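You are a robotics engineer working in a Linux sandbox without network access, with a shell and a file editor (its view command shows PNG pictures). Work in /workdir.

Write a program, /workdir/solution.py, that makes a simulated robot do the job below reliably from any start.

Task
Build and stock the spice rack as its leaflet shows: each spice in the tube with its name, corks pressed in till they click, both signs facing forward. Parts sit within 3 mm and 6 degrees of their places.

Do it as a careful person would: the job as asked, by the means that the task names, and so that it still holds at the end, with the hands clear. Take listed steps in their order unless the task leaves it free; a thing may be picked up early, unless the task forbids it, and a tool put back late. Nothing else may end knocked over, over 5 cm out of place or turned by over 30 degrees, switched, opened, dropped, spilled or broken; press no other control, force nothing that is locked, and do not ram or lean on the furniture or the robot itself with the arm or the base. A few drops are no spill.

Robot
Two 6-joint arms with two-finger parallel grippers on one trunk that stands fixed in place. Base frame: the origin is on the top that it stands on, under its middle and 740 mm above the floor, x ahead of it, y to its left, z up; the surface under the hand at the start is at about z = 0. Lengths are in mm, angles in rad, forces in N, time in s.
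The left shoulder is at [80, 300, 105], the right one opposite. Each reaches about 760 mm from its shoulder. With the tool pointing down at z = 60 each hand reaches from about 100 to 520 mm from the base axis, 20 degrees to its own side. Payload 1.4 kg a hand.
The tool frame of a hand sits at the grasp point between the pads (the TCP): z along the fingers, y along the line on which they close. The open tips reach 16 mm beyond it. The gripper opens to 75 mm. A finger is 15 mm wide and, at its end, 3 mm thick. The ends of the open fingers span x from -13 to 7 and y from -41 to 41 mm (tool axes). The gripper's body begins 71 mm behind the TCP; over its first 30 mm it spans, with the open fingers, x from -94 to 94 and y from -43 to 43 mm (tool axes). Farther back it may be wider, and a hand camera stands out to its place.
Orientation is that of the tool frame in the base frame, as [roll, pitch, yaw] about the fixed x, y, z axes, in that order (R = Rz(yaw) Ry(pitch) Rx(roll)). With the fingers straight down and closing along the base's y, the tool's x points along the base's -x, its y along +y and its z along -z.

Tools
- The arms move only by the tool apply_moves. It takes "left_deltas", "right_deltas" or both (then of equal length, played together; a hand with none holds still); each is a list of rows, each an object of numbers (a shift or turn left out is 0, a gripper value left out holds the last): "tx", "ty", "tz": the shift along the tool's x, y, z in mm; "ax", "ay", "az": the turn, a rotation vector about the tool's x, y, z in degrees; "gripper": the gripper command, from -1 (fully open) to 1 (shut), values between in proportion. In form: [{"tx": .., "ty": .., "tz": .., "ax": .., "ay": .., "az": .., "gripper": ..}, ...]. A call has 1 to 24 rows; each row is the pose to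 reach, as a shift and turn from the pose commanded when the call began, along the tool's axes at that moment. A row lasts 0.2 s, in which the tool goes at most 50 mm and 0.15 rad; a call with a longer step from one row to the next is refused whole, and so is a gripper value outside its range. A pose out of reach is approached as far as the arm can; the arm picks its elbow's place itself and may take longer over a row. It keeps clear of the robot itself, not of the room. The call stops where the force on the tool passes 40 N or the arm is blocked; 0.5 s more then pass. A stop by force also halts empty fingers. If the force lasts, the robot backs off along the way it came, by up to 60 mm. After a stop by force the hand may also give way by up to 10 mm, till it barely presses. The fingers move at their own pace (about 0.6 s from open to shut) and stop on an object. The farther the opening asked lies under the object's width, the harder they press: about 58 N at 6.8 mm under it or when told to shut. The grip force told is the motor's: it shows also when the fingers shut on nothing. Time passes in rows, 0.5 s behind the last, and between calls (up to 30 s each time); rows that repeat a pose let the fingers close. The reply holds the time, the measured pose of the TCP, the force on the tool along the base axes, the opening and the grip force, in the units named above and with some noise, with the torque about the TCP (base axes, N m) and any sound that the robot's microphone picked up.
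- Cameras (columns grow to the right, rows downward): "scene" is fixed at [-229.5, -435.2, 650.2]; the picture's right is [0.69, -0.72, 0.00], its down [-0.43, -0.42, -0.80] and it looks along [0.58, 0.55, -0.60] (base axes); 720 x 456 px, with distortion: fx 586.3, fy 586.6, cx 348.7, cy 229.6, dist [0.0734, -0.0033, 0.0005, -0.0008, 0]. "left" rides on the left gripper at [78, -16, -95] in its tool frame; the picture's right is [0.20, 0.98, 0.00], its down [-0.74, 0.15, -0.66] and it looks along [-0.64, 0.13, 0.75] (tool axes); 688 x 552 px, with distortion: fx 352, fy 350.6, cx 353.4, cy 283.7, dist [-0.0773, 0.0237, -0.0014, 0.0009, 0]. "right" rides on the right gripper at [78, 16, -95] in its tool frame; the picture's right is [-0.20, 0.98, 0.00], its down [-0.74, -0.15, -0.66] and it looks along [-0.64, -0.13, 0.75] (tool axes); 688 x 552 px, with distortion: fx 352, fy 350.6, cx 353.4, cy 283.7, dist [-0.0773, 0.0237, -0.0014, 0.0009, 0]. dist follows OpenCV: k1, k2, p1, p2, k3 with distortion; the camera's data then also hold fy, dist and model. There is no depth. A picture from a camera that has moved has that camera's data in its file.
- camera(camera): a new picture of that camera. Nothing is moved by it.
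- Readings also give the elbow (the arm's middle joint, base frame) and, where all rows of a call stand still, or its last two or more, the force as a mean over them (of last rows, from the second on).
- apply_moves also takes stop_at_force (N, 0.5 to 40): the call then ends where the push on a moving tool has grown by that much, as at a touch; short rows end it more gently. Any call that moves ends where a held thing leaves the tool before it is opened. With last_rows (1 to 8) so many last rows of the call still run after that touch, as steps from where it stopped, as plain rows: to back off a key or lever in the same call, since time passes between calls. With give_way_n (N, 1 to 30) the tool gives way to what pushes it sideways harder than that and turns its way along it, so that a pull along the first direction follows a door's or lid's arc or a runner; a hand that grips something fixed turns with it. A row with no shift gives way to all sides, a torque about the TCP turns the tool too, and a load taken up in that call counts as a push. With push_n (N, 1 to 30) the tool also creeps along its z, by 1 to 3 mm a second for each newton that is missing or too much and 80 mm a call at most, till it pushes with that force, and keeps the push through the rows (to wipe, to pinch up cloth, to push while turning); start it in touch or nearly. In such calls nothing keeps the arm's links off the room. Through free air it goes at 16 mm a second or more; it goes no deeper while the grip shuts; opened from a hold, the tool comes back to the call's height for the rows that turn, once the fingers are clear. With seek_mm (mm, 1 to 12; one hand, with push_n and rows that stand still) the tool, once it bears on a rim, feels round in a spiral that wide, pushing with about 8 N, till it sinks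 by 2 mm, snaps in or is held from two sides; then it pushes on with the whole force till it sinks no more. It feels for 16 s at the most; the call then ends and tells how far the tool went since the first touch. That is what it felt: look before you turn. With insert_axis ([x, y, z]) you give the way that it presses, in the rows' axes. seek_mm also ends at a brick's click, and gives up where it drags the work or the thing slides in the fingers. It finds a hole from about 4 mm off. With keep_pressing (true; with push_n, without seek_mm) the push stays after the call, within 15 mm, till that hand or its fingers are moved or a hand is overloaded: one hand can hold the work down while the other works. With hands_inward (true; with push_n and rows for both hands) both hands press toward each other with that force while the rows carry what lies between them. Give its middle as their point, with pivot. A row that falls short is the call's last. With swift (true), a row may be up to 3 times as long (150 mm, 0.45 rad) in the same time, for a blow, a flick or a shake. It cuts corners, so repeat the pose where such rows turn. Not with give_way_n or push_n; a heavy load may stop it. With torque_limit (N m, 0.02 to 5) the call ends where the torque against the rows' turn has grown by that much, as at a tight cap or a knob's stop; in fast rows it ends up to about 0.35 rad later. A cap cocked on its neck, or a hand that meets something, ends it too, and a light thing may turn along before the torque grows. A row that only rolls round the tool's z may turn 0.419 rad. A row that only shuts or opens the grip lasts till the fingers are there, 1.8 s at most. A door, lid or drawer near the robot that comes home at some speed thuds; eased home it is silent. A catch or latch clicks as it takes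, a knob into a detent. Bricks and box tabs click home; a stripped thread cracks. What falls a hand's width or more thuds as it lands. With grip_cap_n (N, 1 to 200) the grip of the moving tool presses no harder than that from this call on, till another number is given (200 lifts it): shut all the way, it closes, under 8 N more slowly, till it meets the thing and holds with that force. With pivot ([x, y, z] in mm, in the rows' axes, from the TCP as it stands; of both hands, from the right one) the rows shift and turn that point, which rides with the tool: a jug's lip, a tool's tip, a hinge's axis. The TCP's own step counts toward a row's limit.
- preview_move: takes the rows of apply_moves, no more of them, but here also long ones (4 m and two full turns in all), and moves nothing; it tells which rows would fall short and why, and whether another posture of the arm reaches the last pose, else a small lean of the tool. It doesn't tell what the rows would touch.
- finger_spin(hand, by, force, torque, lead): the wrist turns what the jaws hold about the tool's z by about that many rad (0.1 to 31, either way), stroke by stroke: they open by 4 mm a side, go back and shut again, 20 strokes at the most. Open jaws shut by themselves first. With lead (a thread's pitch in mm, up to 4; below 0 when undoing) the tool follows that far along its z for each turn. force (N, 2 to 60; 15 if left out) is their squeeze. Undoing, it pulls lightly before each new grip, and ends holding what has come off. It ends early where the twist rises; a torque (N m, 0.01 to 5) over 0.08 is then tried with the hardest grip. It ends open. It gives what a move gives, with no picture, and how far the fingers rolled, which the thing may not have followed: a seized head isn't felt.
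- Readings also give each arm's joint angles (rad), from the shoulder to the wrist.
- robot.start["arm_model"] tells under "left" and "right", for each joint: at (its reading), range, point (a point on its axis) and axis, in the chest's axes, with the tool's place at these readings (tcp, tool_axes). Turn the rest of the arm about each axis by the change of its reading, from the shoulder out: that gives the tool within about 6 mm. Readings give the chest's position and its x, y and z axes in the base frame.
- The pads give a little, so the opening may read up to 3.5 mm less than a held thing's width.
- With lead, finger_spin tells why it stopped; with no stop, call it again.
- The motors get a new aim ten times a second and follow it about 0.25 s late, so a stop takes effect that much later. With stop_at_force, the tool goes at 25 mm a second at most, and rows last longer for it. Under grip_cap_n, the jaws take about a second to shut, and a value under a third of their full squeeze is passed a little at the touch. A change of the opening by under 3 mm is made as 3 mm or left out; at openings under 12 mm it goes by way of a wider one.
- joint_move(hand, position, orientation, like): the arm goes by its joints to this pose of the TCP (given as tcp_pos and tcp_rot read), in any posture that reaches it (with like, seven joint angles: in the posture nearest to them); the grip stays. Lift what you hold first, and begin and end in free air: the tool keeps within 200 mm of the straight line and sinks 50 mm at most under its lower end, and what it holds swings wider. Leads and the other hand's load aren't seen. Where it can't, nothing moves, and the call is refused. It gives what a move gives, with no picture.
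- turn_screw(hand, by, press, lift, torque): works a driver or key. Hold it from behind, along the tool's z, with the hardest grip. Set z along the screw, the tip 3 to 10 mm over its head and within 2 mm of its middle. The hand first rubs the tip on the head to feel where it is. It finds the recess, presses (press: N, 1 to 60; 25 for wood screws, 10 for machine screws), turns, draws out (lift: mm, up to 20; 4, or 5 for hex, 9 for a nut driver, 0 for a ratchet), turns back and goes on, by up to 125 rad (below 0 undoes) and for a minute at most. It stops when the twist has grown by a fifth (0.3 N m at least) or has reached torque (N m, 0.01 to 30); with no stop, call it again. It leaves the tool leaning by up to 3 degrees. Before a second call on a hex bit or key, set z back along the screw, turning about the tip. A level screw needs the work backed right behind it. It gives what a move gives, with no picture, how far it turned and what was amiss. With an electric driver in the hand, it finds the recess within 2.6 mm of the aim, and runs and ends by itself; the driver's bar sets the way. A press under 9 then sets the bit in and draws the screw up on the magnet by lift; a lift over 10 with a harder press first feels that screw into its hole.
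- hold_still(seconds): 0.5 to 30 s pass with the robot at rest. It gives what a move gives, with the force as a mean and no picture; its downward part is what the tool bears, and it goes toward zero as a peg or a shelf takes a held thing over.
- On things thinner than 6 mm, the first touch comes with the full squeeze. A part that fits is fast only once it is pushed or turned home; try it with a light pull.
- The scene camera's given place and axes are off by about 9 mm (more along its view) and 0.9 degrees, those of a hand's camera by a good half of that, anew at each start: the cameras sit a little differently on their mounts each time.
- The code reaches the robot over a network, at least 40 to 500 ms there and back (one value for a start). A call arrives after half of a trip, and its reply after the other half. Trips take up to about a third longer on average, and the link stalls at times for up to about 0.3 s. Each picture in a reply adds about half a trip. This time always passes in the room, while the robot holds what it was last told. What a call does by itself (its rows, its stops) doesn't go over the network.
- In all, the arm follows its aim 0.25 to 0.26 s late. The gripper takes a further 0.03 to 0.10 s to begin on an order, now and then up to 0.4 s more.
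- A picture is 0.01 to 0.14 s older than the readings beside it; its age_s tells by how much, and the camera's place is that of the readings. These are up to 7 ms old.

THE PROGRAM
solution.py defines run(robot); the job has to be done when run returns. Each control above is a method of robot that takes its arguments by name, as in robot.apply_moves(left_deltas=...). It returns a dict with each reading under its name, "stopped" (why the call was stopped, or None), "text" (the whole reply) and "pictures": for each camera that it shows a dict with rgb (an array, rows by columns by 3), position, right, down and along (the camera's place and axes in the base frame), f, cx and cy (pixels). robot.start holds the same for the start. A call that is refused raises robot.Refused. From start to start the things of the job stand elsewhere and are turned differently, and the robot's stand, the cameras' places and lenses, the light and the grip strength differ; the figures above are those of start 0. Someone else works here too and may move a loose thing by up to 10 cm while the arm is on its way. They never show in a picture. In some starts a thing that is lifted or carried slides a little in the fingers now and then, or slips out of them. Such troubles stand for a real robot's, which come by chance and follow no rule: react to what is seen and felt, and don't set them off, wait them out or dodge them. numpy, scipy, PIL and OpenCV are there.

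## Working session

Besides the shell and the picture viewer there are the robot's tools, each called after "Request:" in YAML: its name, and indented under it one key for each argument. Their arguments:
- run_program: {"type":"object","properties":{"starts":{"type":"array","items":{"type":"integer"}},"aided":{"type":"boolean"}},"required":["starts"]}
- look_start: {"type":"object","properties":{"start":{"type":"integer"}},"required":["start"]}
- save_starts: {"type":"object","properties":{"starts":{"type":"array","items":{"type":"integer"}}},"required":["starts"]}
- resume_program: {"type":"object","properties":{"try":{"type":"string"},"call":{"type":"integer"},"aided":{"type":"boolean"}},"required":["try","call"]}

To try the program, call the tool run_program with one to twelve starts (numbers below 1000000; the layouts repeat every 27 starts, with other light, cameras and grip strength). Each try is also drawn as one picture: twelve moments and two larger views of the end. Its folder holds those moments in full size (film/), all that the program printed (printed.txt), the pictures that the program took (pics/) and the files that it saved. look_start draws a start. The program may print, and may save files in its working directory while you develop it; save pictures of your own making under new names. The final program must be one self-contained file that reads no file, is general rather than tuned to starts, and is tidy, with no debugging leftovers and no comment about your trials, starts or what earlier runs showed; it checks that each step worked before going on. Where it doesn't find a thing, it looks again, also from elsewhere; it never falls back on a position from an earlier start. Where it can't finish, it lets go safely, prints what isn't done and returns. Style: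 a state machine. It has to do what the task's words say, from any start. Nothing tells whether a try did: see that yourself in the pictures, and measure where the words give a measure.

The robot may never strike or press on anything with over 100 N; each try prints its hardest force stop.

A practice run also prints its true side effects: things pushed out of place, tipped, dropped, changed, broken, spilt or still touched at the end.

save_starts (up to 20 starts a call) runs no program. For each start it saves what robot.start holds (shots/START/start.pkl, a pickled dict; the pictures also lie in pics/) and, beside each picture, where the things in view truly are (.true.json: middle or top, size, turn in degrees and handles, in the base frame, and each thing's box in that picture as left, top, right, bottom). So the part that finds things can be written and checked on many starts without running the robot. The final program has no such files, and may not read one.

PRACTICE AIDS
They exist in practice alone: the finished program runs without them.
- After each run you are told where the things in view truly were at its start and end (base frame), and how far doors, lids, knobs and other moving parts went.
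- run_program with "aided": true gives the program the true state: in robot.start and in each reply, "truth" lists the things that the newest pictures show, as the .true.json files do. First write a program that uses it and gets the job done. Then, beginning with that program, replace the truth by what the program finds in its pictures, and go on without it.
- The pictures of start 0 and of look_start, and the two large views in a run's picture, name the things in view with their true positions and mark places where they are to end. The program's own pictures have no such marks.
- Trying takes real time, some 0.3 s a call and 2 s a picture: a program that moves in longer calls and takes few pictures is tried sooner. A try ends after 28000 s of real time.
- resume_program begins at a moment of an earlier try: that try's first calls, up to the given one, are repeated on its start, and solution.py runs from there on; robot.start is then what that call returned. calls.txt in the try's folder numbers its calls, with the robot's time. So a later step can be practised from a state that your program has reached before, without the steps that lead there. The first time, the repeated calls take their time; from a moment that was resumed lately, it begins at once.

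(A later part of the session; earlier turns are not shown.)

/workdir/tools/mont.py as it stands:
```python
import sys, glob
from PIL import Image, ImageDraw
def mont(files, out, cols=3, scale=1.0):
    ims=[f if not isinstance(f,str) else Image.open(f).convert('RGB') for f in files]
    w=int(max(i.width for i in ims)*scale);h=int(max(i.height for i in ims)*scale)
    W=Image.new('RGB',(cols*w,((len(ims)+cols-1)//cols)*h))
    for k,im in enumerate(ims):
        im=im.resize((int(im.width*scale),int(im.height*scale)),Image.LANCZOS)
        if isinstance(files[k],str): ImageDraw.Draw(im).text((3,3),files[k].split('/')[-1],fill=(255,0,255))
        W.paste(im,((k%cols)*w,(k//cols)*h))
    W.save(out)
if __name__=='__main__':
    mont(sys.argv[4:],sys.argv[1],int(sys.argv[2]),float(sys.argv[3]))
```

```bash
cd /workdir && sed -n 330,600p lib/90_job.py
```

```text
        return State.AIM if len(self.legs) == 1 and self.away_from is None else State.SET_DOWN

    def aim_at_seat(self):
        """Looks at the held part and at the rack together, and moves the aim to where the seat is.

        A spice is let go so high that the fingertips stay out of its tube. Returns the picture.
        """
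        bench, hold, part = self.bench, self.hold, self.part
        picture = self.look_at_grip()
        load = Thing(part.name, part.shape, hold.part_pose())
        if not bench.locate_rack(picture, hold.T[:3, 3], [load]) and not self.searches[bench.base]:
            self.wanted, bench.base.last_place = bench.base, bench.base.middle()
            raise Trouble("the rack isn't where it was")
        seat = min(part.kind.alike(bench.seat(part)), key=lambda T: norm(T[:3, :3] - hold.T[:3, :3]).sum())
        hold.T = shifted(seat, part.kind.drop * Z)
        if part.host.shape is TUBE:
            hold.T = shifted(hold.T, bench.tube_sway(picture, part.host, [load]))
        if part.kind.drop:
            tips = apply(hold.T @ hold.grip.tool, FINGER_PIECES[0])[:, 2].min()
            hold.T = shifted(hold.T, max(0.0, apply(part.host.T, (TUBE.height + 4) * Z)[2] - tips) * Z)
        return picture

    def aim(self):
        """Hovers the part over its seat. A sign is canted, so that one corner has to find the slot first."""
        arm, hold, kind = self.arm, self.hold, self.part.kind
        self.way_back = hold.tool(hold.rise)
        if self.pecks >= len(PECKS):
            arm.shunned.append(arm.angles(hold.tool()))
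            raise Trouble(f"the {self.part.name} doesn't go in")
        hold.cant = hold.best_cant(kind.cant)
        for _ in range(2):
            self.aim_at_seat()
            if self.off_plan():
                self.bench.fix_rack()
                return State.REPLAN
            hold.nudge = self.peck()
            arm.settle(hold.tool(kind.entry - kind.drop + abs(hold.cant) * kind.shape.solids[0].half[0] + 3), hold.foot())
        return State.INSERT

    def peck(self):
        """How far beside the seat to aim, after meeting its rim: across a slot, else mostly along the line of sight."""
        hold, (first, second) = self.hold, PECKS[self.pecks]
        if hold.cant:
            return np.array([self.part.kind.sweep * (second / 2 - np.sign(hold.cant)), 0.9 * first - 0.6, 0])
        ahead = unit((hold.T[:3, 3] - self.arm.calibration.camera(self.arm.q)[:3, 3]) * [1, 1, 0])
        return 1.3 * (first * ahead + second * np.cross(Z, ahead)) @ hold.T[:3, :3]

    def sink(self, height, step=10):
        """Lowers the held part, never more than a step beyond where it has got to. Returns whether it got nearly that low."""
        while True:
            aim = max(height, self.hold.height() - step)
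            self.arm.ease(self.hold.tool(aim), 16)
            if self.hold.height() > aim + 4.5 or aim == height:
                return self.hold.height() < height + 5

    def insert(self):
        hold, kind = self.hold, self.part.kind
        rim = kind.entry - kind.drop
        if hold.cant:
            self.sink(rim - 1)
            hold.nudge[0] = math.copysign(0.8 * kind.sweep, hold.cant)
            self.arm.ease(hold.tool(rim - 1))
            hold.nudge[0], hold.cant = 0.6 * hold.nudge[0], 0.0
        if self.sink(rim - 6) and hold.height() < rim - 2.5:
            self.sink(0 if kind.drop else -2)
        maybe_home = hold.height() < kind.doubt + 1 or self.clicked() or kind.shape is HEADER
        return State.PRESS if maybe_home else State.WITHDRAW

    def withdraw(self):
        self.pecks += 1
        self.arm.slide(self.hold.tool(self.hold.rise), 0.1)
        return State.AIM

    def clicked(self):
        return "snap" in self.arm.heard or "click" in self.arm.heard

    def press(self):
        """Pushes the part home, a cork till it clicks, and takes the load off again."""
        arm, hold, part = self.arm, self.hold, self.part
        for force in part.kind.pushes * (3 if part.shape is CORK else 1):
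            if not self.clicked():
                with contextlib.suppress(Stopped):
                    arm.ease(arm.T, 10, 0.6, -force * Z, hold.foot())
        if part.kind.pushes:
            arm.ease(arm.T, 8, 0.6)
        if not self.clicked():
            picture = self.aim_at_seat()
            if part.shape is HEADER:
                self.gauge_sign(picture)
            if hold.height() > part.kind.doubt:
                return State.WITHDRAW
        part.put_in = True
        return State.BALANCE if part.shape is HEADER else State.RELEASE

    def gauge_sign(self, picture):
        """The tall sign can slide in the fingers all but unseen. Decides whether it stands in its slot or on the rim."""
        hold, T = self.hold, self.hold.part_pose()
        frame = pose(T[:3, :3], self.arm.T[:3, 3])
        options = []
        for slide in grid([0, self.part.kind.entry], np.linspace(-3, 3, 5)).sum(1) - hold.height():
            found, fit = locate([picture], HEADER, shifted(T, slide * Z), HELD_SIGN_SPREAD, self.bench.things(), (), frame)
            options.append((fit.support - 0.005 * abs(slide), found))
        hold.grip = replace(hold.grip, tool=inv(max(options, key=lambda option: option[0])[1]) @ self.arm.T)

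    def balance(self):
        """Leaves the tall sign resting on the back wall of its slot, all but upright, and looks whether it stays so."""
        arm, hold, part = self.arm, self.hold, self.part
        hold.nudge = apply(inv(hold.T), hold.part_pose()[:3, 3]) * [1, 0, 1]
        standing = hold.T @ pose(None, hold.nudge)
        hold.nudge[1] = 2.5
        for attempt, push in enumerate(2 * TIPPING_PUSHES):
            if attempt:
                arm.shut(part.kind.squeeze)
                hold.grip = hold.grip.as_taken(inv(standing) @ arm.T)
            self.tip_back(standing, push)
            picture = arm.picture()
            self.bench.locate_rack(picture, hold.T[:3, 3], [Thing(part.name, HEADER, standing)])
            seat = self.bench.seat(part)
            backward = apply(inv(seat) @ self.bench.locate_sign(picture, part, seat)[0], HEADER.middle)[1]
            if -1 < backward < np.interp(attempt, (3, 15), (2.5, 3.3)):
                break
        return State.RELEASE

    def tip_back(self, standing, push):
        """Leans the sign forward to lever its foot to the back wall, lets go, and has one finger push it past the upright."""
        arm, hold = self.arm, self.hold
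        arm.ease(standing @ pose(rot_x(3 * DEG), (0, 2, 0.5)) @ hold.grip.tool, 10, 0.6)
        arm.open_to(hold.grip.width + 2 * RELEASE_PLAY)
        for backward, rows in ((RELEASE_PLAY - 4, 6), (RELEASE_PLAY + push, 16), (hold.nudge[1], 8)):
            arm.ease(standing @ pose(None, backward * Y) @ hold.grip.tool, rows, 0.3)

    def set_down(self):
        """Puts the part on the table, feeling for it."""
        arm, hold = self.arm, self.hold
        self.way_back = hold.tool(hold.rise)
        self.look_at_grip()
        if self.off_plan():
            return State.REPLAN
        arm.settle(hold.tool(12), hold.foot(), 1.0)
        self.sink(-15, 6)
        arm.ease(arm.T, 8, 0.6)
        height = hold.height()
        if height > 7:
            arm.shunned.append(arm.angles(hold.tool()))
            raise Trouble(f"something is under the {self.part.name}")
        if self.legs[1:] and not self.part.kind.rests:
            return State.REGRIP
        for other in (hold, *(leg.pick for leg in self.legs[1:2])):
            other.T = shifted(other.T, height * Z)
        return State.RELEASE

    def regrip(self):
        """Takes another hold of a sign that stands on the table, between loosened fingers."""
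        arm, new = self.arm, self.legs[1].pick
        way = regrip_way(self.hold, new, self.bench.things())
        if way is None:
            raise Trouble(f"the fingers can't get round the {self.part.name}")
        self.hold, self.legs = new, self.legs[1:]
        arm.open_to(LOOSE_GAP)
        arm.follow(way, 0.2)
        arm.settle(new.tool(), tolerance=1.0)
        self.part.T = new.T
        return self.take()

    def release(self):
        arm, hold, part = self.arm, self.hold, self.part
        arm.open_to(min(OPEN, hold.grip.width + 2 * RELEASE_PLAY))
        self.carrying, part.T, self.way_back = False, hold.T, hold.outside()
        part.fitted = part.put_in
        arm.slide(hold.outside(), 0.15)
        self.legs = self.legs[1:]
        return State.REACH if self.legs else State.CHECK

    # Checking the work

    def check(self):
        """Looks whether the part is in its seat: from where the hand is, and if in doubt from elsewhere."""
        bench, part = self.bench, self.part
        for arm in self.arms:
            arm.shunned.clear()
        self.searches[bench.base] = 0
        if part is bench.base and not bench.locate_rack(self.arm.picture(), part.middle()):
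            part.lose()
            return State.CHOOSE
        bench.fix_rack()
        if not part.fitted:
            return State.CHOOSE
        doubtful = self.verify([part], [self.arm.picture()])
        print(f"{part.name}: {'not seen in place' if doubtful else 'in place'}")
        return State.CHOOSE

    def verify(self, parts, pictures):
        """Takes back a part that a closer look doesn't show in its place either. Returns those that stay in doubt.

        What is under the corks has been checked before, and stays where it is.
        """
        bench, doubtful = self.bench, []
        verdicts = bench.judge(parts, pictures)
        corked = any(cork.fitted for cork in bench.step(6))
        for part in parts:
            buried = corked and part.step < 6
            if part in verdicts and verdicts[part].miss <= part.kind.play or buried and part not in verdicts:
                continue
            verdict = bench.judge([part], pictures + self.look_at([part], 2)).get(part)
            if verdict is None or verdict.miss <= part.kind.play:
                continue
            if not buried and self.tries[part] < 4:
                self.tries[part] += 1
                part.fitted, part.T = False, bench.base.T @ verdict.on_base
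                if verdict.miss == math.inf:
                    part.lose()
                raise Trouble(f"the {part.name} isn't in its place")
            doubtful.append(part.name)
        return doubtful

    def inspect(self):
        """Looks the finished rack over, and takes the hand away."""
        parts = self.bench.parts
        doubtful = self.verify(parts[1:], self.look_at(parts, 3))
        self.travel(parking(self.arm.hand))
        print("The spice rack is built and stocked." + (f" Not seen in place: {', '.join(doubtful)}." if doubtful else ""))
        return State.DONE

    # When things go wrong

    def recover(self):
        """Notes whether the hand still has its part, and lets it get clear."""
        arm, part = self.arm, self.part
        if not arm.anchored:
            arm.anchor()
        if self.carrying:
            arm.shut(part.kind.squeeze)
            if not self.hold.grip.holds(arm.gap):
                self.carrying, part.T, part.last_place = False, None, self.hold.part_pose()[:3, 3]
                self.way_back = None if self.way_back is None else shifted(arm.T, self.hold.back)
        if self.way_back is not None:
            way_back, self.way_back = self.way_back, None
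            if not self.carrying:
                arm.open_to(self.hold.grip.opening)
            arm.slide(way_back, 0.15)
        return State.SEARCH if self.wanted else State.REPLAN if self.carrying else self.stage

    def put_away(self):
        self.away_from, self.legs = (), self.plan(self.part, ())
        if self.legs and self.carry() is State.SET_DOWN and self.set_down() is State.RELEASE:
            self.release()

    def let_go(self):
        """Lowers the held part till it touches something, and opens the fingers."""
        if self.carrying:
            self.hold = Hold(self.arm, self.hold.grip, self.hold.part_pose(), 1.0)
            with contextlib.suppress(Trouble):
                self.sink(-300, 8)
            self.arm.open_to(min(OPEN, self.hold.grip.width + 2 * RELEASE_PLAY))
            self.carrying = False
            self.arm.slide(self.arm.T @ pose(None, -40 * Z))

    def give_up(self):
        steps = (self.put_away, self.let_go) if self.carrying else ()
        for step in (*steps, lambda: self.travel(parking(self.arm.hand))):
                step()
        print("Not done: " + (", ".join(part.name for part in self.bench.parts if not part.fitted) or "the last look"))
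        return State.DONE


def run(robot):
    Job(robot).run()
```

```bash
cd /workdir && cat tools/sp.py tools/sp2.py && cat src/wrap.py && python tools/sp.py 031 | tail -30
```

```text
import pickle,glob,sys,re,os
import numpy as np
N={'long cinnamon bark':(-52,'c'),'vanilla pod bundle':(0,'v'),'lemongrass stalk':(52,'l')}
for run in sorted(sum((glob.glob(f'runs/{a}_start*') for a in sys.argv[1:]),[])):
    fs=sorted(glob.glob(run+'/pd/*.pkl'),key=lambda f:int(os.path.basename(f)[:-4]));H={k:[] for k in N}
    for f in fs:
        tr=pickle.load(open(f,'rb'))['truth'] or []
        b=[t for t in tr if t['name']=='rack base']
        if not b: continue
        y=np.radians(b[0]['yaw']);R=np.array([[np.cos(y),np.sin(y)],[-np.sin(y),np.cos(y)]])
        for t in tr:
            if t['name'] in N:
                d=R@(np.array(t['centre'])-b[0]['centre'])[:2]-[N[t['name']][0],0]
                if np.hypot(*d)<12 and t['centre'][2]<60: H[t['name']].append('%.0f,%.0f/%d'%(*d,t.get('tilt',0)))
    print(run[5:],' | '.join('%s %s>%s'%(N[k][1],v[0],v[-1]) for k,v in H.items() if v))
import pickle,glob,sys,re,os
import numpy as np
N={'cinnamon':('long cinnamon bark',-52),'vanilla':('vanilla pod bundle',0),'lemongrass':('lemongrass stalk',52)}
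ALL={k:[] for k in N}
for run in sorted(sum((glob.glob(f'runs/{a}_start*') for a in sys.argv[1:]),[])):
    st=None;P={k:[] for k in N};pressed={}
    for l in open(run+'/trace.txt'):
        w=l.split()
        if l[0].isupper() and len(w)>4 and w[1][0]=='#': st=(w[0],w[4])
        if w[:1]==['pic'] and st and st[1] in N and st[0] in('AIM','CHECK'): P[st[1]].append((st[0],int(w[1])))
    o=run[5:]
    for k,v in P.items():
        rows=[]
        aims=[p for s,p in v if s=='AIM'];ch=[p for s,p in v if s=='CHECK']
        if len(aims)<3 or not ch: continue
        for pic in (aims[-2],aims[-1],ch[0]):
            d=pickle.load(open(f'{run}/pd/{pic:03d}.pkl','rb'));tr=d['truth'] or []
            b=[t for t in tr if t['name']=='rack base'];s=[t for t in tr if t['name']==N[k][0]]
            if not b or not s: rows.append([np.nan]*4);continue
            y=np.radians(b[0]['yaw']);seat=np.array(b[0]['centre'][:2])+N[k][1]*np.array([np.cos(y),np.sin(y)])
            a=seat-[60,300];a/=np.hypot(*a);e=np.array(s[0]['centre'][:2])-seat
            rows.append([e@a,e@[-a[1],a[0]],s[0]['centre'][2],s[0]['tilt']])
        ALL[k].append(rows)
        o+=' | %s '%k[0]+' '.join('%.0f,%.0f/%.0f'%(r[0],r[1],r[3]) for r in rows)
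    if os.environ.get('V'): print(o)
np.set_printoptions(precision=1,suppress=True)
for k,v in ALL.items():
    v=np.array(v);print(k,len(v),'mean',np.nanmean(v,0).tolist() and np.nanmean(v,0).ravel(),'\n   sd',np.nanstd(v,0).ravel(),'drop',np.nanmean(v[:,2]-v[:,1],0)[:2],np.nanstd(v[:,2]-v[:,1],0)[:2],'>3:',np.mean(np.hypot(v[:,2,0],v[:,2,1])>3).round(2))


# ======================= dev wrapper =======================
import re, pickle, time, os, traceback, sys, resource
np.set_printoptions(precision=1,suppress=True,linewidth=200)
LOGF=open('trace.txt','w');TRUTH={};NC=[0];ST={'t':0,'n':0};t00=time.time()
def L(*a): print(*[np.round(x,2) if isinstance(x,(float,np.floating)) else x for x in a],file=LOGF,flush=True)
def err(T,G): return np.r_[T[:3,3]-G[:3,3],np.degrees(turn_vector(T[:3,:3]@G[:3,:3].T))]
class Rec:
    def __init__(s,r): s.r=r; s.start=r.start; s.Refused=r.Refused
    def __getattr__(s,n):
        def f(**k):
            NC[0]+=1
            try: o=getattr(s.r,n)(**k)
            except s.Refused as e: L('   REFUSED',n,e);raise
            if 't' in o: ST['t']=o['t']
            if o.get('stopped'): L('   STOPPED',NC[0],o['stopped'])
            if o.get('heard'): L('   heard',NC[0],o['heard'],sys._getframe(3).f_locals.get('force',''))
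            if 'short by' in o.get('text','') and (n!='preview_move' or 'no clear' in o['text']): L('   short',n,NC[0],re.search('.{0,60}short by.{0,60}',o['text'])[0])
            if n=='camera':
                ST['n']+=1;ST['truth']=o.get('truth')
                pickle.dump({k:v for k,v in o['pictures'][k['camera']].items() if k!='rgb'}|{'truth':o.get('truth')},open('pd/%03d.pkl'%NC[0],'wb'))
            return o
        return f
_locate=locate;_widely=locate_widely;QUIET=[False];SHOT=[0]
def locate(pictures,shape,T,spread,others,slacks=(),frame=None):
    R,f=_locate(pictures,shape,T,spread,others,slacks,frame);f.spread=spread
    if sys._getframe(1).f_code.co_name not in('locate_widely','<genexpr>'): mark(pictures,shape,R,f,others,sys._getframe(1))
    return R,f
def locate_widely(picture,shape,T,spreads,others,frame,slacks=(6,3)):
    R,f=_widely(picture,shape,T,spreads,others,frame,slacks);mark([picture],shape,R,f,others,sys._getframe(1));return R,f
def mark(pictures,shape,R,f,others,fr):
    if QUIET[0]: return
    who=fr.f_code.co_name
    L('    %-12s sup %.2f n %3d'%(who+(':'+fr.f_locals['part'].name if who=='judge' else ''),f.support,f.count),f.x*f.spread*[1,1,1,57.3,57.3,57.3],'w%g'%f.spread[0])
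    for p in pictures[-1:]:
        if not hasattr(p,'marks'): p.marks=[]
        p.marks.append(p.project(apply(R,visible_edges(p,shape,R,others)[:,:3])))
_picture=Arm.picture
def flush_marks(arm):
    p=arm.last_picture
    if p is not None and hasattr(p,'marks'):
        im=p.rgb[...,::-1].copy()
        for uv,c in zip(p.marks,itertools.cycle([(0,255,0),(255,0,255),(0,255,255),(255,255,0)])):
            for u,v in uv: cv2.circle(im,(int(u*16),int(v*16)),10,c,-1,cv2.LINE_AA,4)
        cv2.imwrite('mk/%03d.jpg'%p.call,im[::-1,::-1]);del p.marks
def picture(arm):
    flush_marks(arm);p=_picture(arm);p.call=NC[0]
    pickle.dump((arm.hand,arm.gap),open('pd/%03d.gap'%NC[0],'wb'))
    if not QUIET[0]: L('   pic',NC[0])
    return p
Arm.picture=picture
class Abort(BaseException): pass
LIMIT=[10,1100]
def wrap_state(name):
    f=getattr(Job,name)
    def g(self):
        if ST.get('tr',0)>LIMIT[0] or NC[0]>LIMIT[1] or os.path.exists('/workdir/STOP'): raise Abort('dev limit')
        QUIET[0]=name in('survey','search','wake')
        if name not in('choose','insert','withdraw','press'): L(name.upper(),'#%d t%d r%d'%(NC[0],ST['t'],time.time()-t00),getattr(self.wanted if name=='search' else self.part,'name',''),
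           *([self.part.T[:3,3]] if name=='reach' else [self.pecks] if name=='aim' else []))
        if name=='choose':
            pickle.dump(([(a.calibration.__dict__,a.q,a.aim,a.bias) for a in self.arms],[(t.T,getattr(t,'fitted',0),t.last_place) for t in self.bench.parts+self.bench.stands],[(t.shape.solids[0].centre,t.shape.solids[0].half,t.T) for t in self.bench.scenery[3:]]),open('pd/%03d.state'%NC[0],'wb'))
        try: return f(self)
        except (Trouble,self.arm.robot.Refused) as e: L('  TROUBLE',e);ST['tr']=ST.get('tr',0)+1;raise
        except Exception as e: L('  TROUBLE BUG',traceback.format_exc());raise Abort(traceback.format_exc()[-400:])
    setattr(Job,name,g)
for s in State:
    if s is not State.DONE: wrap_state(s.name.lower())
def after(cls,name,say):
    f=getattr(cls,name)
    def g(self,*a,**k):
        r=f(self,*a,**k);say(self,r,*a,**k);return r
    setattr(cls,name,g)
def rel(j): return err(j.hold.part_pose(),j.hold.T)
after(Job,'sink',lambda j,r,h,*a:L('   sink',h,r,rel(j),np.array(j.hold.nudge)[:2]))
after(Bench,'tube_sway',lambda b,r,*a:L('   sway',r))
after(Bench,'locate_sign',lambda b,r,p,s,T:(L('   lean',sys._getframe(2).f_code.co_name[:3],round(-apply(inv(T)@r[0],85*Z)[1],1)),mark([p],s.shape,*r,b.things(s),sys._getframe(2))))
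after(Job,'press',lambda j,r:L('   pressed',rel(j)))
after(Arm,'open_to',lambda a,r,g:sys._getframe(2).f_code.co_name=='balance' and L('   balanced',rel(sys._getframe(2).f_locals['self'])))
after(Arm,'shut',lambda a,r,s:L('   gap',a.gap))
after(Bench,'assign',lambda b,r,ps,ss:ps and L('   sightings',ps[0].name,' '.join('%d@%d,%d,%d(%d,%d)'%(100*s.support,*s.T[:3,3],*(100*s.tint)) for s in ss)))
after(Job,'plan',lambda j,r,p,*a,**k:L('   plan',p.name,'NONE' if not r else '|'.join('%s%d(%.1f,%.1f)'%(l.pick.arm.hand[0],math.degrees(math.acos(-l.place.tool()[2,2])),l.pick.cost,l.place.cost) for l in r),'cpu%d'%time.process_time()))
_follow=Arm.follow
def follow(arm,way,pace=.8):
    _follow(arm,way,pace)
    e=np.degrees(arm.q-arm.aim)
    if np.abs(e).max()>1.5: L('   follow lag',e)
Arm.follow=follow
NAMES={'rack base':'rack base','rack upright':'upright','top rail':'rail','red-labelled tube':'red tube','blue-labelled tube':'blue tube','green-labelled tube':'green tube','long cinnamon bark':'cinnamon','vanilla pod bundle':'vanilla','lemongrass stalk':'lemongrass','cork stopper':'cork','header sign':'header sign','price sign':'price sign'}
def run(robot):
    for d in('pd','mk'): os.makedirs(d,exist_ok=True)
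    robot=Rec(robot);job=Job(robot)
    if "HOOK" in globals():
        try: HOOK(job)
        except SystemExit: return
    try: job.run()
    except Abort as e: print('ABORT',e)
    for a in job.arms: flush_marks(a)
    L('END t%d r%d cpu%d mem%d calls%d'%(ST['t'],time.time()-t00,time.process_time(),resource.getrusage(0).ru_maxrss/1024,NC[0]))
031_start137 c -0,-2/0>-0,-2/0 | v 1,-0/0>1,-1/0 | l -2,-3/0>-2,-3/0
031_start139 c -1,3/0>-2,1/0 | v -1,-1/0>-3,-2/0 | l -2,-1/0>-2,-2/0
031_start140 c 1,1/0>1,0/0 | v 2,-4/0>2,-5/0 | l 2,-2/0>2,-3/0
031_start142 c -1,1/0>-1,-0/0 | v 1,-1/0>-0,-1/0 | l -0,-2/0>-0,-2/0
031_start143 c -1,-1/0>-1,-1/0 | v -1,-2/0>-1,-2/0 | l -1,-4/0>-1,-4/0
031_start145 c 2,-1/0>2,-1/0 | v 0,-2/0>-1,-2/0 | l -1,-3/1>-0,-4/0
031_start146 c -0,0/0>-0,0/0 | v -1,-1/0>0,-1/0 | l -1,-2/0>0,-2/0
031_start147 c -2,-4/0>-3,-4/0 | v 1,-3/0>1,-2/0 | l -2,-1/0>-1,-2/0
031_start150 c 1,-0/0>-0,-1/0 | v -1,0/0>-2,-1/0 | l -1,-1/0>-3,-2/0
031_start153 c 1,-1/0>2,-2/0 | v 2,-4/0>3,-5/0 | l 1,-3/0>1,-3/0
031_start154 c -0,-0/0>-0,-0/0 | v -0,-2/0>-1,-2/0 | l -2,-2/0>-3,-2/0
031_start181 c -2,1/0>-2,2/0 | v 0,1/0>0,2/0 | l -2,-2/0>-3,-2/0
```

```bash
cd /workdir && cat lib/40_vision.py
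```

```text
# ---------------------------------------------------------------------------------------------
# Pictures and edge fitting
# ---------------------------------------------------------------------------------------------

ORIENTATIONS = 8


def told_pose(data):
    u, _, v = np.linalg.svd(np.c_[data["right"], data["down"], data["along"]])
    return pose(u @ v, data["position"])


def sample(image, uv):
    uv = np.asarray(uv, np.float32)
    flat = uv.reshape(-1, 2)
    padded = np.resize(np.r_[flat, np.zeros((1, 2), np.float32)], (len(flat) // 512 + 1, 512, 2))
    out = cv2.remap(image, padded, None, cv2.INTER_LINEAR, borderMode=cv2.BORDER_REPLICATE)
    return out.reshape((-1,) + image.shape[2:])[:len(flat)].reshape(uv.shape[:-1] + image.shape[2:])


def edge_maps(image, contrast):
    """For each orientation, how clear an edge runs through each pixel, from 0 to 1."""
    gx, gy = (cv2.Sobel(image, -1, *d, scale=1 / 8) for d in ((1, 0), (0, 1)))
    xx, xy, yy = (cv2.transform(a * b, np.ones((1, 3))) for a, b in ((gx, gx), (gx, gy), (gy, gy)))
    level = contrast * (cv2.transform(image, np.full((1, 3), 1 / 3)) + 30)
    angles = np.arange(ORIENTATIONS) * math.pi / ORIENTATIONS
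    across = [np.sqrt(np.abs(float(s * s) * xx - float(2 * s * c) * xy + float(c * c) * yy))
              for s, c in zip(np.sin(angles), np.cos(angles))]
    e = np.stack([np.maximum(across[k] - 1.5 * across[k - ORIENTATIONS // 2], 0) / level for k in range(ORIENTATIONS)]) ** 2
    return e / (1 + e)


class Picture:
    """A picture from a hand camera, with the joint angles and the opening that it was taken at."""

    def __init__(self, data, calibration, gap):
        self.rgb = np.ascontiguousarray(data["rgb"], np.uint8)
        self.focal = np.array([data["f"], data.get("fy", data["f"])], float)
        self.centre = np.array([data["cx"], data["cy"]], float)
        self.dist = np.array(data.get("dist", np.zeros(5)), float)
        self.calibration = calibration
        self.hand = calibration.hand
        self.gap = gap
        self.q = inverse(self.hand, told_pose(data) @ inv(calibration.told_mount))
        self.T = calibration.camera(self.q)
        self.clear = None

    @functools.lru_cache(7)
    def smooth(self):
        return cv2.GaussianBlur(self.rgb.astype(np.float32), (0, 0), 0.8)

    def pixels(self, c):
        """The pixels of points given in the camera's frame."""
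        n = np.clip(c[..., :2] / np.maximum(c[..., 2:], 1.0), -3, 3)
        x, y = n[..., 0], n[..., 1]
        k1, k2, p1, p2, k3 = self.dist
        r2 = x * x + y * y
        gain = 1 + r2 * (k1 + r2 * (k2 + r2 * k3))
        bent = np.stack([x * gain + 2 * p1 * x * y + p2 * (r2 + 2 * x * x),
                         y * gain + 2 * p2 * x * y + p1 * (r2 + 2 * y * y)], -1)
        return np.where(c[..., 2:] > 1.0, bent * self.focal + self.centre, -1e3)

    def project(self, points):
        return self.pixels((points - self.T[:3, 3]) @ self.T[:3, :3])

    def rays(self, uv):
        K = np.array([[self.focal[0], 0, self.centre[0]], [0, self.focal[1], self.centre[1]], [0, 0, 1]])
        return cv2.undistortPoints(np.asarray(uv, float)[:, None], K, self.dist)[:, 0]

    def index(self, uv):
        h, w = self.rgb.shape[:2]
        return np.clip(uv[..., 1] + 0.5, 0, h - 1).astype(int), np.clip(uv[..., 0] + 0.5, 0, w - 1).astype(int)

    def clear_mask(self):
        """Where the picture isn't covered by the hand that took it."""
        if self.clear is None:
            covered = np.zeros(self.rgb.shape[:2], np.uint8)
            for piece in fingers(self.gap) + list(PALM_PIECES):
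                uv = self.pixels(apply(inv(self.calibration.mount), piece))
                cv2.fillConvexPoly(covered, cv2.convexHull(np.rint(uv[uv[:, 0] != -1e3]).astype(np.int32)), 1)
            covered[[0, -1]] = covered[:, [0, -1]] = 1
            self.clear = cv2.dilate(covered, np.ones((9, 9), np.uint8)) == 0
        return self.clear

    def shows(self, uv):
        return self.clear_mask()[self.index(uv)]

    def before_hand(self, points, uv):
        """Which of the points, with their pixels, lie between the camera and the hand."""
        inside = ((uv > 5) & (uv < np.array(self.rgb.shape[1::-1]) - 6)).all(-1)
        return inside & (apply(self.calibration.mount @ inv(self.T), points)[..., 0] > 8)

    @functools.lru_cache(14)
    def edge_strength(self, slack):
        """For each orientation, how clear an edge runs within so many pixels, from 0 to 255."""
        disc = cv2.getStructuringElement(cv2.MORPH_ELLIPSE, (2 * slack + 1, 2 * slack + 1))
        return np.stack([cv2.GaussianBlur(cv2.dilate((255 * e).astype(np.uint8), disc), (0, 0), 0.3 + slack / 2)
                         for e in edge_maps(self.smooth(), 0.03)])

    def edge_score(self, c, along, slack):
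        """How clear the edges are at samples that are given in the camera's frame."""
        uv = self.pixels(c)
        d = along[..., :2] * c[..., 2:] - c[..., :2] * along[..., 2:]
        k = np.rint(np.arctan2(d[..., 1], d[..., 0]) * ORIENTATIONS / math.pi).astype(int) % ORIENTATIONS
        return self.edge_strength(slack)[(k, *self.index(uv))] / 255.0, uv

    def nearest_edges(self, uv, normal, reach):
        """For each pixel: the offset along its normal of the best edge near it, and that edge's weight."""
        d = np.arange(-reach - 1.5, reach + 1.6, 0.5)
        sideways = np.array([-1.5, 0, 1.5])[:, None, None, None] * (normal[:, ::-1] * [1, -1])[:, None]
        profile = sample(self.smooth(), uv[:, None] + d[:, None] * normal[:, None] + sideways).mean(0)
        slope = norm(profile[:, 4:] - profile[:, :-4]) / (0.04 * (profile[:, 2:-2].mean(2) + 30))
        left, mid, right = slope[:, :-2], slope[:, 1:-1], slope[:, 2:]
        d = d[3:-3]
        merit = np.where((mid >= left) & (mid > right), mid / (mid + 4), 0) * np.exp(-(d / reach) ** 2)
        best = np.arange(len(uv)), merit.argmax(1)
        bend = np.minimum(left[best] - 2 * mid[best] + right[best], -1e-6)
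        offset = d[best[1]] + np.clip(0.25 * (left[best] - right[best]) / bend, -0.25, 0.25)
        return offset, np.where(merit[best] > 0, mid[best] ** 2 / (mid[best] ** 2 + 1), 0)


@dataclass
class Fit:
    x: np.ndarray
    support: float
    count: int
    information: np.ndarray


def edge_terms(picture, edges, to_camera, x, reach):
    """The misses of edge samples in pixels, their weights and their slopes with respect to x."""
    T = to_camera(x)
    uv = picture.pixels(apply(T, edges[:, :3]))
    tangent = unit(picture.pixels(apply(T, edges[:, :3] + 0.1 * edges[:, 3:6])) - uv)
    normal = tangent[:, ::-1] * [1, -1]
    slopes = [((picture.pixels(apply(to_camera(x + 1e-4 * e), edges[:, :3])) - uv) * normal).sum(1) / 1e-4
              for e in np.eye(len(x))]
    return *picture.nearest_edges(uv, normal, reach), np.array(slopes).T


def fit_edges(views, x, reaches=(4, 3, 2, 2), mean=0.0):
    """Fits x, in units of its prior's spread, to views given as (picture, edges, x -> pose in the camera)."""
    views = [view for view in views if len(view[1])]
    if not views:
        return Fit(x, 0.0, 0, np.eye(len(x)))
    for reach in reaches:
        miss, weight, J = map(np.concatenate, zip(*(edge_terms(*view, x, reach) for view in views)))
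        step = np.zeros(len(x))
        for _ in range(6):
            w = 0.5 * weight / (1 + ((miss - J @ step) / (0.35 * reach)) ** 2) ** 2
            H = (J.T * w) @ J + np.eye(len(x))
            step = np.linalg.solve(H, J.T @ (w * miss) - (x - mean))
        x = x + step
    return Fit(x, float(np.mean(weight * np.exp(-((miss - J @ step) / 1.2) ** 2))), len(miss), H)


def search_edges(views, size, slacks, tries=600):
    """A random search for the x of fit_edges, which narrows round by round."""
    rng = np.random.default_rng(size)
    views = [view for view in views if len(view[1])]
    mean, cov, best = np.zeros(size), 1.5 * np.eye(size), np.zeros(size)
    for slack in slacks:
        xs = np.vstack([best, rng.multivariate_normal(mean, cov, tries)])
        score = -0.3 * (xs ** 2).sum(1)
        for picture, edges, to_camera in views:
            few = edges[::len(edges) // 120 + 1]
            Ts = np.array([to_camera(x) for x in xs])
            R = Ts[:, :3, :3].transpose(0, 2, 1)
            score += picture.edge_score(few[:, :3] @ R + Ts[:, None, :3, 3], few[:, 3:6] @ R, slack)[0].sum(1)
        elite = xs[np.argsort(-score)[:tries // 25]]
        best, mean, cov = elite[0], elite.mean(0), 1.5 * np.cov(elite.T) + 0.03 * cov
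    return best


def in_sight(picture, points, others):
    """Which points the picture shows, with neither the hand nor one of the other things in the way."""
    eye, uv = picture.T[:3, 3], picture.project(points)
    seen = picture.shows(uv) | picture.before_hand(points, uv)
    for other in others:
        if seen.any():
            into = inv(other.T)
            seen &= ~other.shape.hides(apply(into, eye), apply(into, points))
    return seen


def visible_edges(picture, shape, T, others):
    edges = shape.outline(apply(inv(T), picture.T[:3, 3]))
    return edges[in_sight(picture, apply(T, edges[:, :3]), others)]


def locate(pictures, shape, T, spread, others, slacks=(), frame=None):
    """Refines a pose, whose six spreads apply in its own frame or in the given one. Returns it with its fit."""
    frame = T if frame is None else frame
    rest = inv(frame) @ T

    def at(x):
        return frame @ twist(x * spread) @ rest

    def views(x):
        return [(p, visible_edges(p, shape, at(x), others), lambda x, into=inv(p.T): into @ at(x)) for p in pictures]

    x = search_edges(views(np.zeros(6)), 6, slacks, 300) if slacks else np.zeros(6)
    fit = fit_edges(views(fit_edges(views(x), x, (5, 3)).x), x, (4, 3, 2, 2))
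    return at(fit.x), fit


def locate_widely(picture, shape, T, spreads, others, frame, slacks=(6, 3)):
    """Like locate, with ever wider spreads (in mm and degrees). A wider one has to fit clearly better to win."""
    best = None
    for spread in spreads:
        found = locate([picture], shape, T, np.multiply(spread, [1, 1, 1, DEG, DEG, DEG]), others, slacks, frame)
        if best is None or found[1].support * min(found[1].count / (best[1].count + 1), 1) > best[1].support + 0.1:
            best = found
        if best[1].support > 0.75:
            break
        slacks = (slacks[0] + 4, *slacks)
    return best
```

```bash
cd /workdir && cat tools/dev.py | head -70; cat tools/py; grep -n -A28 "^REACH.*lemongrass" runs/031_start143/trace.txt | head -70
```

```text
import sys,pickle,glob,time,warnings,os
sys.path.insert(0,'/workdir/tools')
from lib_all import *
import lib_all
from PIL import Image
from mont import mont
np.set_printoptions(precision=2,suppress=True,linewidth=170)
def load(run): return pickle.load(open(f'/workdir/runs/{run}/log.pkl','rb'))
def tcp(r,h): return pose(Rotation.from_euler('xyz',r[h+'_tcp_rot']).as_matrix(), r[h+'_tcp_pos'])
def shots(run):
    out=[];last=None
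    for tag,r in load(run):
        if 'left_tcp_pos' in r: last=r
        for c,p in r['pictures'].items(): out.append((c,p,last,r))
    return out
def truth(run):
    d={}
    for tag,r in load(run):
        for t in r.get('truth',[]) or []: d[(t['name'],tuple(t['centre']))]=t
    return list(d.values())
RUNS=sorted((r.split('/')[-1] for r in glob.glob('/workdir/runs/006_*')),key=lambda r:int(r.split('start')[1]))
def calibrated(run,verbose=False):
    S=shots(run);cal={}
    f=f'/workdir/runs/{run}/cal.pkl'
    if os.path.exists(f) and not verbose:
        cal,b,Ts=pickle.load(open(f,'rb'))
        b.pictures=[Picture(s[1],cal[s[0]],s[2][s[0]+'_finger_gap']) for s in S[9:] if s[0]!='scene']
        for p,T in zip(b.pictures,Ts): p.T=T
        return cal,b
    for h in SIDE:
        M=[untwist(inv(tcp(s[2],h))@told_pose(s[1])) for s in S if s[0]==h];cal[h]=Calibration(h,twist(np.mean(M,0)))
        t=time.time();sup=fit_mount(cal[h],[Picture(s[1],cal[h],s[2][h+'_finger_gap']) for s in S[3:9] if s[0]==h])
        if verbose>1: print(run,h,'%.2f %.1fs'%(sup,time.time()-t),untwist(inv(cal[h].told_mount)@cal[h].mount)*[1,1,1,57.3,57.3,57.3])
    P=[Picture(s[1],cal[s[0]],s[2][s[0]+'_finger_gap']) for s in S[9:] if s[0]!='scene']
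    t=time.time();b=Bundle(P);t1=time.time();b.solve((30,20,10,6,3,2,1,.7));b.mark_table();b.solve((3,1.5,.7))
    from types import SimpleNamespace as NS
    flats=[]
    for name,shape in (('rack base',BASE),('top rail',RAIL)):
        T=true_pose([t for t in things(run) if t['name']==name][0]);sp=np.array([5,5,3,.5*DEG,.5*DEG,1*DEG])
        V=[view_of(p,shape,T,sp) for p in P];V=[v for v in V if len(v[1])>100];x=search_edges(V,6,(8,4,4),200)*sp
        flats.append(NS(shape=shape,T=slid(T,x[[0,1,5]])))
    b.solve((3,3,2,2,1.5,1,1,.7,.7,.7),flats)
    if verbose:
        pts=b.points[b.sure()];tb=pts[(abs(pts[:,2])<7)&(pts[:,1]>330)]
        print('  %.1f+%.1fs'%(t1-t,time.time()-t1),len(b.points),len(pts),'inl %.2f'%(b.miss<1).mean(),'min/pic',np.sort(np.bincount(b.seen_in,b.miss<1))[:3],'nudge %.2f'%b.x[30:].std(),'table',len(tb),np.percentile(tb[:,2],[25,50,75]) if len(tb) else 0)
        for k in (0,1): print('    ',(b.x[15*k:15*k+15]*ARM_SPREAD*([57.3]*6+[1]*6+[57.3]*3)).round(1))
    b.pictures=None;pickle.dump((cal,b,[p.T for p in P]),open(f,'wb'));b.pictures=P
    return cal,b
LAY=pickle.load(open('/workdir/view/layouts.pkl','rb'))
def things(run):
    d={}
    for t in LAY[int(run.split('start')[1])%27]+truth(run):
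        if 'size' in t: d[(t['name'],tuple(t['centre']))]=t
    return list(d.values())
def virtual(p,c,size,n=400):
    z=unit(c-p.T[:3,3]);x=unit(np.cross(z,Z));y=np.cross(z,x)
    g=np.linspace(-size,size,n);P=c+g[None,:,None]*x+g[:,None,None]*y
    uv=p.project(P).astype(np.float32);im=cv2.remap(p.rgb,uv[...,0],uv[...,1],cv2.INTER_CUBIC)
    def to(Q):
        d=Q-p.T[:3,3];d=d/(d@z)[...,None]*norm(c-p.T[:3,3]);return np.stack([d@x,d@y],-1)/size*(n-1)/2+(n-1)/2
    return im,to
def true_pose(t):
    return pose(rot_z(t['yaw']*DEG),[t['centre'][0],t['centre'][1],t['foot_top_z'][0]])
def view_of(p,shape,T,spread):
    e=shape.outline(apply(inv(T),p.T[:3,3]));e=e[p.shows(p.project(apply(T,e[:,:3])))]
    C=inv(p.T)@T
    return p,e,lambda x:C@twist(x*spread)
def draw(im,uv,col=(0,255,0),k=1):
    for u,v in uv: cv2.circle(im,(int(round(((u+.5)*k-.5)*16)),int(round(((v+.5)*k-.5)*16))),12,col,-1,cv2.LINE_AA,4)
def ang(r,h='left'):
#!/bin/bash
/workdir/tools/build.sh; OMP_NUM_THREADS=1 OPENBLAS_NUM_THREADS=1 PYTHONDONTWRITEBYTECODE=1 PYTHONPATH=$PYTHONPATH:/workdir/tools exec python "$@"
256:REACH #329 t1039 r889 lemongrass [247.  249.5   4.6]
257-   pic 332
258-    spot         sup 0.77 n  67 [0.4 0.8 1.  0.1 0.  0. ] w2.5
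259-GRASP #332 t1045 r892 lemongrass
260-   pic 336
261-    spot         sup 0.74 n  67 [ 0.6 -0.4  0.5  0.   0.   0. ] w1.5
262-   gap 10.4
263-   pic 341
264-    look_at_grip sup 0.82 n  55 [ 0.3  0.2  0.1 -0.2  0.   0.1] w2.5
265-CARRY #341 t1065 r901 lemongrass
266-AIM #342 t1070 r904 lemongrass 0
267-   pic 343
268-    look_at_grip sup 0.78 n  55 [-0.   0.  -0.   0.  -0.1 -0. ] w2.5
269-    locate_holder sup 0.72 n 231 [-1.   0.2 -0.6 -0.2  0.1  0.1] w2.5
270-    tube_sway    sup 0.67 n  67 [ 0.1  0.   0.  -0.2  0.   0. ] w0.5
271-   sway [ 0.4 -0.1  0. ]
272-   pic 347
273-    look_at_grip sup 0.79 n  55 [ 0.1 -0.   0.   0.1 -0.1 -0. ] w2.5
274-    locate_holder sup 0.73 n 238 [-1.   0.4 -0.4 -0.2  0.1  0.1] w2.5
275-    tube_sway    sup 0.67 n  67 [ 0.   0.   0.  -0.2  0.   0. ] w0.5
276-   sway [ 0.3 -0.1  0. ]
277-   sink 54.0 True [ 0.3  0.2 54.2  0.  -0.1  0.1] [0. 0.]
278-   sink 0 True [-1.   0.6 -1.8  0.1  0.   0.1] [0. 0.]
279-   pic 357
280-    look_at_grip sup 0.73 n  25 [-1.5  0.1 -0.6  0.   0.1 -0. ] w2.5
281-    locate_holder sup 0.68 n 318 [-0.   0.3 -0.  -0.4  0.1  0.1] w2.5
282-    tube_sway    sup 0.64 n  79 [ 0.2 -0.2  0.   0.  -0.1  0. ] w0.5
283-   sway [-0.3  0.   0. ]
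284-   pressed [-0.6  0.2 -0.6  0.2 -0.  -0. ]
```

```bash
cd /workdir && sed -n 70,140p tools/dev.py; cat tools/par
```

```text
def ang(r,h='left'):
    q=np.array(r[h+'_joint angles']);sg=-SIDE[h];return np.array([sg*q[0],q[1],q[3],q[4],sg*(q[5]-math.pi/2),sg*q[6]])
def rectify(p,F,ext,res):
    xs=np.arange(ext[0],ext[1],res);ys=np.arange(ext[3],ext[2],-res);P=apply(F,np.stack([*np.meshgrid(xs,ys),np.zeros((len(ys),len(xs)))],-1))
    uv=p.project(P).astype(np.float32);im=cv2.remap(p.rgb,uv[...,0],uv[...,1],cv2.INTER_CUBIC).astype(np.float32);im[~p.shows(uv)]=np.nan;return im
def ruled(im,ext,res,step=10):
    im=np.nan_to_num(im).astype(np.uint8).copy()
    for x in np.arange(np.ceil(ext[0]/step)*step,ext[1],step):
        u=int(round((x-ext[0])/res));cv2.putText(im,'%d'%x,(u-8,12),0,0.35,(0,0,255))
        for y in np.arange(np.ceil(ext[2]/step)*step,ext[3],step):
            v=int(round((ext[3]-y)/res));cv2.circle(im,(u,v),1,(0,255,255),-1)
            if x<ext[0]+step: cv2.putText(im,'%d'%y,(2,v+3),0,0.35,(0,0,255))
    return Image.fromarray(im)
warnings.simplefilter('ignore')
from types import SimpleNamespace as NS
NAMES={'rack base':'rack base','rack upright':'upright','top rail':'rail','red-labelled tube':'red tube','blue-labelled tube':'blue tube','green-labelled tube':'green tube','long cinnamon bark':'cinnamon','vanilla pod bundle':'vanilla','lemongrass stalk':'lemongrass','cork stopper':'cork','header sign':'header sign','price sign':'price sign'}
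def is_named(p,t): return t['name'] in NAMES and (p.name.startswith('cork') if t['name']=='cork stopper' else p.name.endswith(NAMES[t['name']]) and not p.name.startswith('cork'))
def world_from_truth(th):
    parts=kit()
    for t in th:
        for p in parts:
            if p.T is None and is_named(p,t): p.T=true_pose(t);break
    P={p.name:p for p in parts};st=[]
    st.append(Thing('card stand',CARD_STAND,P['header sign'].T@pose(None,(0,-69,-5))))
    for n,y in (('vanilla',0),('cinnamon',-90)):
        if P[n].T is not None: st.append(Thing('filling stand',FILLING_STAND,P[n].T@pose(None,(-30,y,-5))));break
    return parts[0],parts[1:],st
class FakeRobot:
    def __init__(self,s): self.start=pickle.load(open(f'/workdir/shots/{s}/start.pkl','rb'))
def leaflets_for(s):
    run=f'006_start{s}'
    if run in RUNS:
        cal,b=calibrated(run);base,parts,st=world_from_truth(things(run));return find_leaflets(b.points[b.sure()],[t for t in [base]+parts+st if t.T is not None])
    base=[t for t in LAY[s] if t['name']=='rack base'][0]
    R=np.c_[-Y,[.866,0,-.5],[.5,0,.866]]
    return [Thing('leaflet',Shape([box(1400,12,0,330,0,5)],[]),pose(R,[max(base['centre'][0]+95,480),100,0]))]
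def layout(s):
    rb=FakeRobot(s);arms=[Arm(rb,h) for h in SIDE];base,parts,st=world_from_truth(things(f'006_start{s}') if f'006_start{s}' in RUNS else LAY[s])
    if base.T[1,0]>0: base.T=base.T@pose(rot_z(math.pi))
    return arms,base,parts,list(fixtures())+st+leaflets_for(s)+[base]
def unpack(o):
    return {**o,'pictures':{c:{**p,'rgb':cv2.imdecode(p['rgb'],1)} for c,p in o.get('pictures',{}).items()}}
SURV={int(r.split('start')[1])%27:r.split('/')[-1] for r in glob.glob('/workdir/runs/006_*')+glob.glob('/workdir/runs/011_*')+glob.glob('/workdir/runs/012_*')}
def raw_survey(s):
    """arms with mounts, survey pictures (uncalibrated), truth"""
    run=SURV[s];arms={h:Arm(FakeRobot(s),h) for h in SIDE};tr=list(LAY[s])
    if run[:3]=='006':
        S=[(x[0],x[1],x[2]) for x in shots(run)[3:] if x[0]!='scene'];tr+=truth(run)
    else:
        S=[];last=None
        for n,k,o in load(run)[1]:
            if 'left_tcp_pos' in o: last=o
            if n=='camera': S.append((k['camera'],unpack(o)['pictures'][k['camera']],last));tr+=o.get('truth',[])
    for h,a in arms.items():
        F=[x for x in S if x[0]==h][:3]
        a.calibration=Calibration(h,twist(np.mean([untwist(inv(tcp(x[2],h))@told_pose(x[1])) for x in F],0)))
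        a.sup=fit_mount(a.calibration,[Picture(x[1],a.calibration,x[2][h+'_finger_gap']) for x in F])
    P=[Picture(x[1],arms[x[0]].calibration,x[2][x[0]+'_finger_gap']) for x in S[6:]]
    return list(arms.values()),P,list({(t['name'],tuple(t['centre'])):t for t in tr if 'size' in t}.values())
def slim(P):
    for p in P: p.clear=None
def fat(P):
    for p in P: p.__dict__.pop('smooth',None)
def surveyed(s):
    arms,P,B,tr,pts=pickle.load(open(f'/workdir/view/sv{s}.pkl','rb'));fat(P)
    N=Bench()
    for a,b in zip(N.parts+N.stands,B): a.T=b
    N.scenery+=find_leaflets(pts,N.things())
    return arms,P,N,tr
def off(p,tr,T=None):
    T=p.T if T is None else T
#!/bin/bash
# par script args... : splits args over two processes
s=$1; shift; A=(); B=(); i=0
for a in "$@"; do if ((i++%2)); then B+=($a); else A+=($a); fi; done
/workdir/tools/build.sh
export OMP_NUM_THREADS=1 OPENBLAS_NUM_THREADS=1 PYTHONDONTWRITEBYTECODE=1 PYTHONPATH=$PYTHONPATH:/workdir/tools
python $s ${A[@]} > /tmp/a.txt 2>&1 & python $s ${B[@]} > /tmp/b.txt 2>&1; wait; sort -s -n -k1,1 /tmp/a.txt /tmp/b.txt
```

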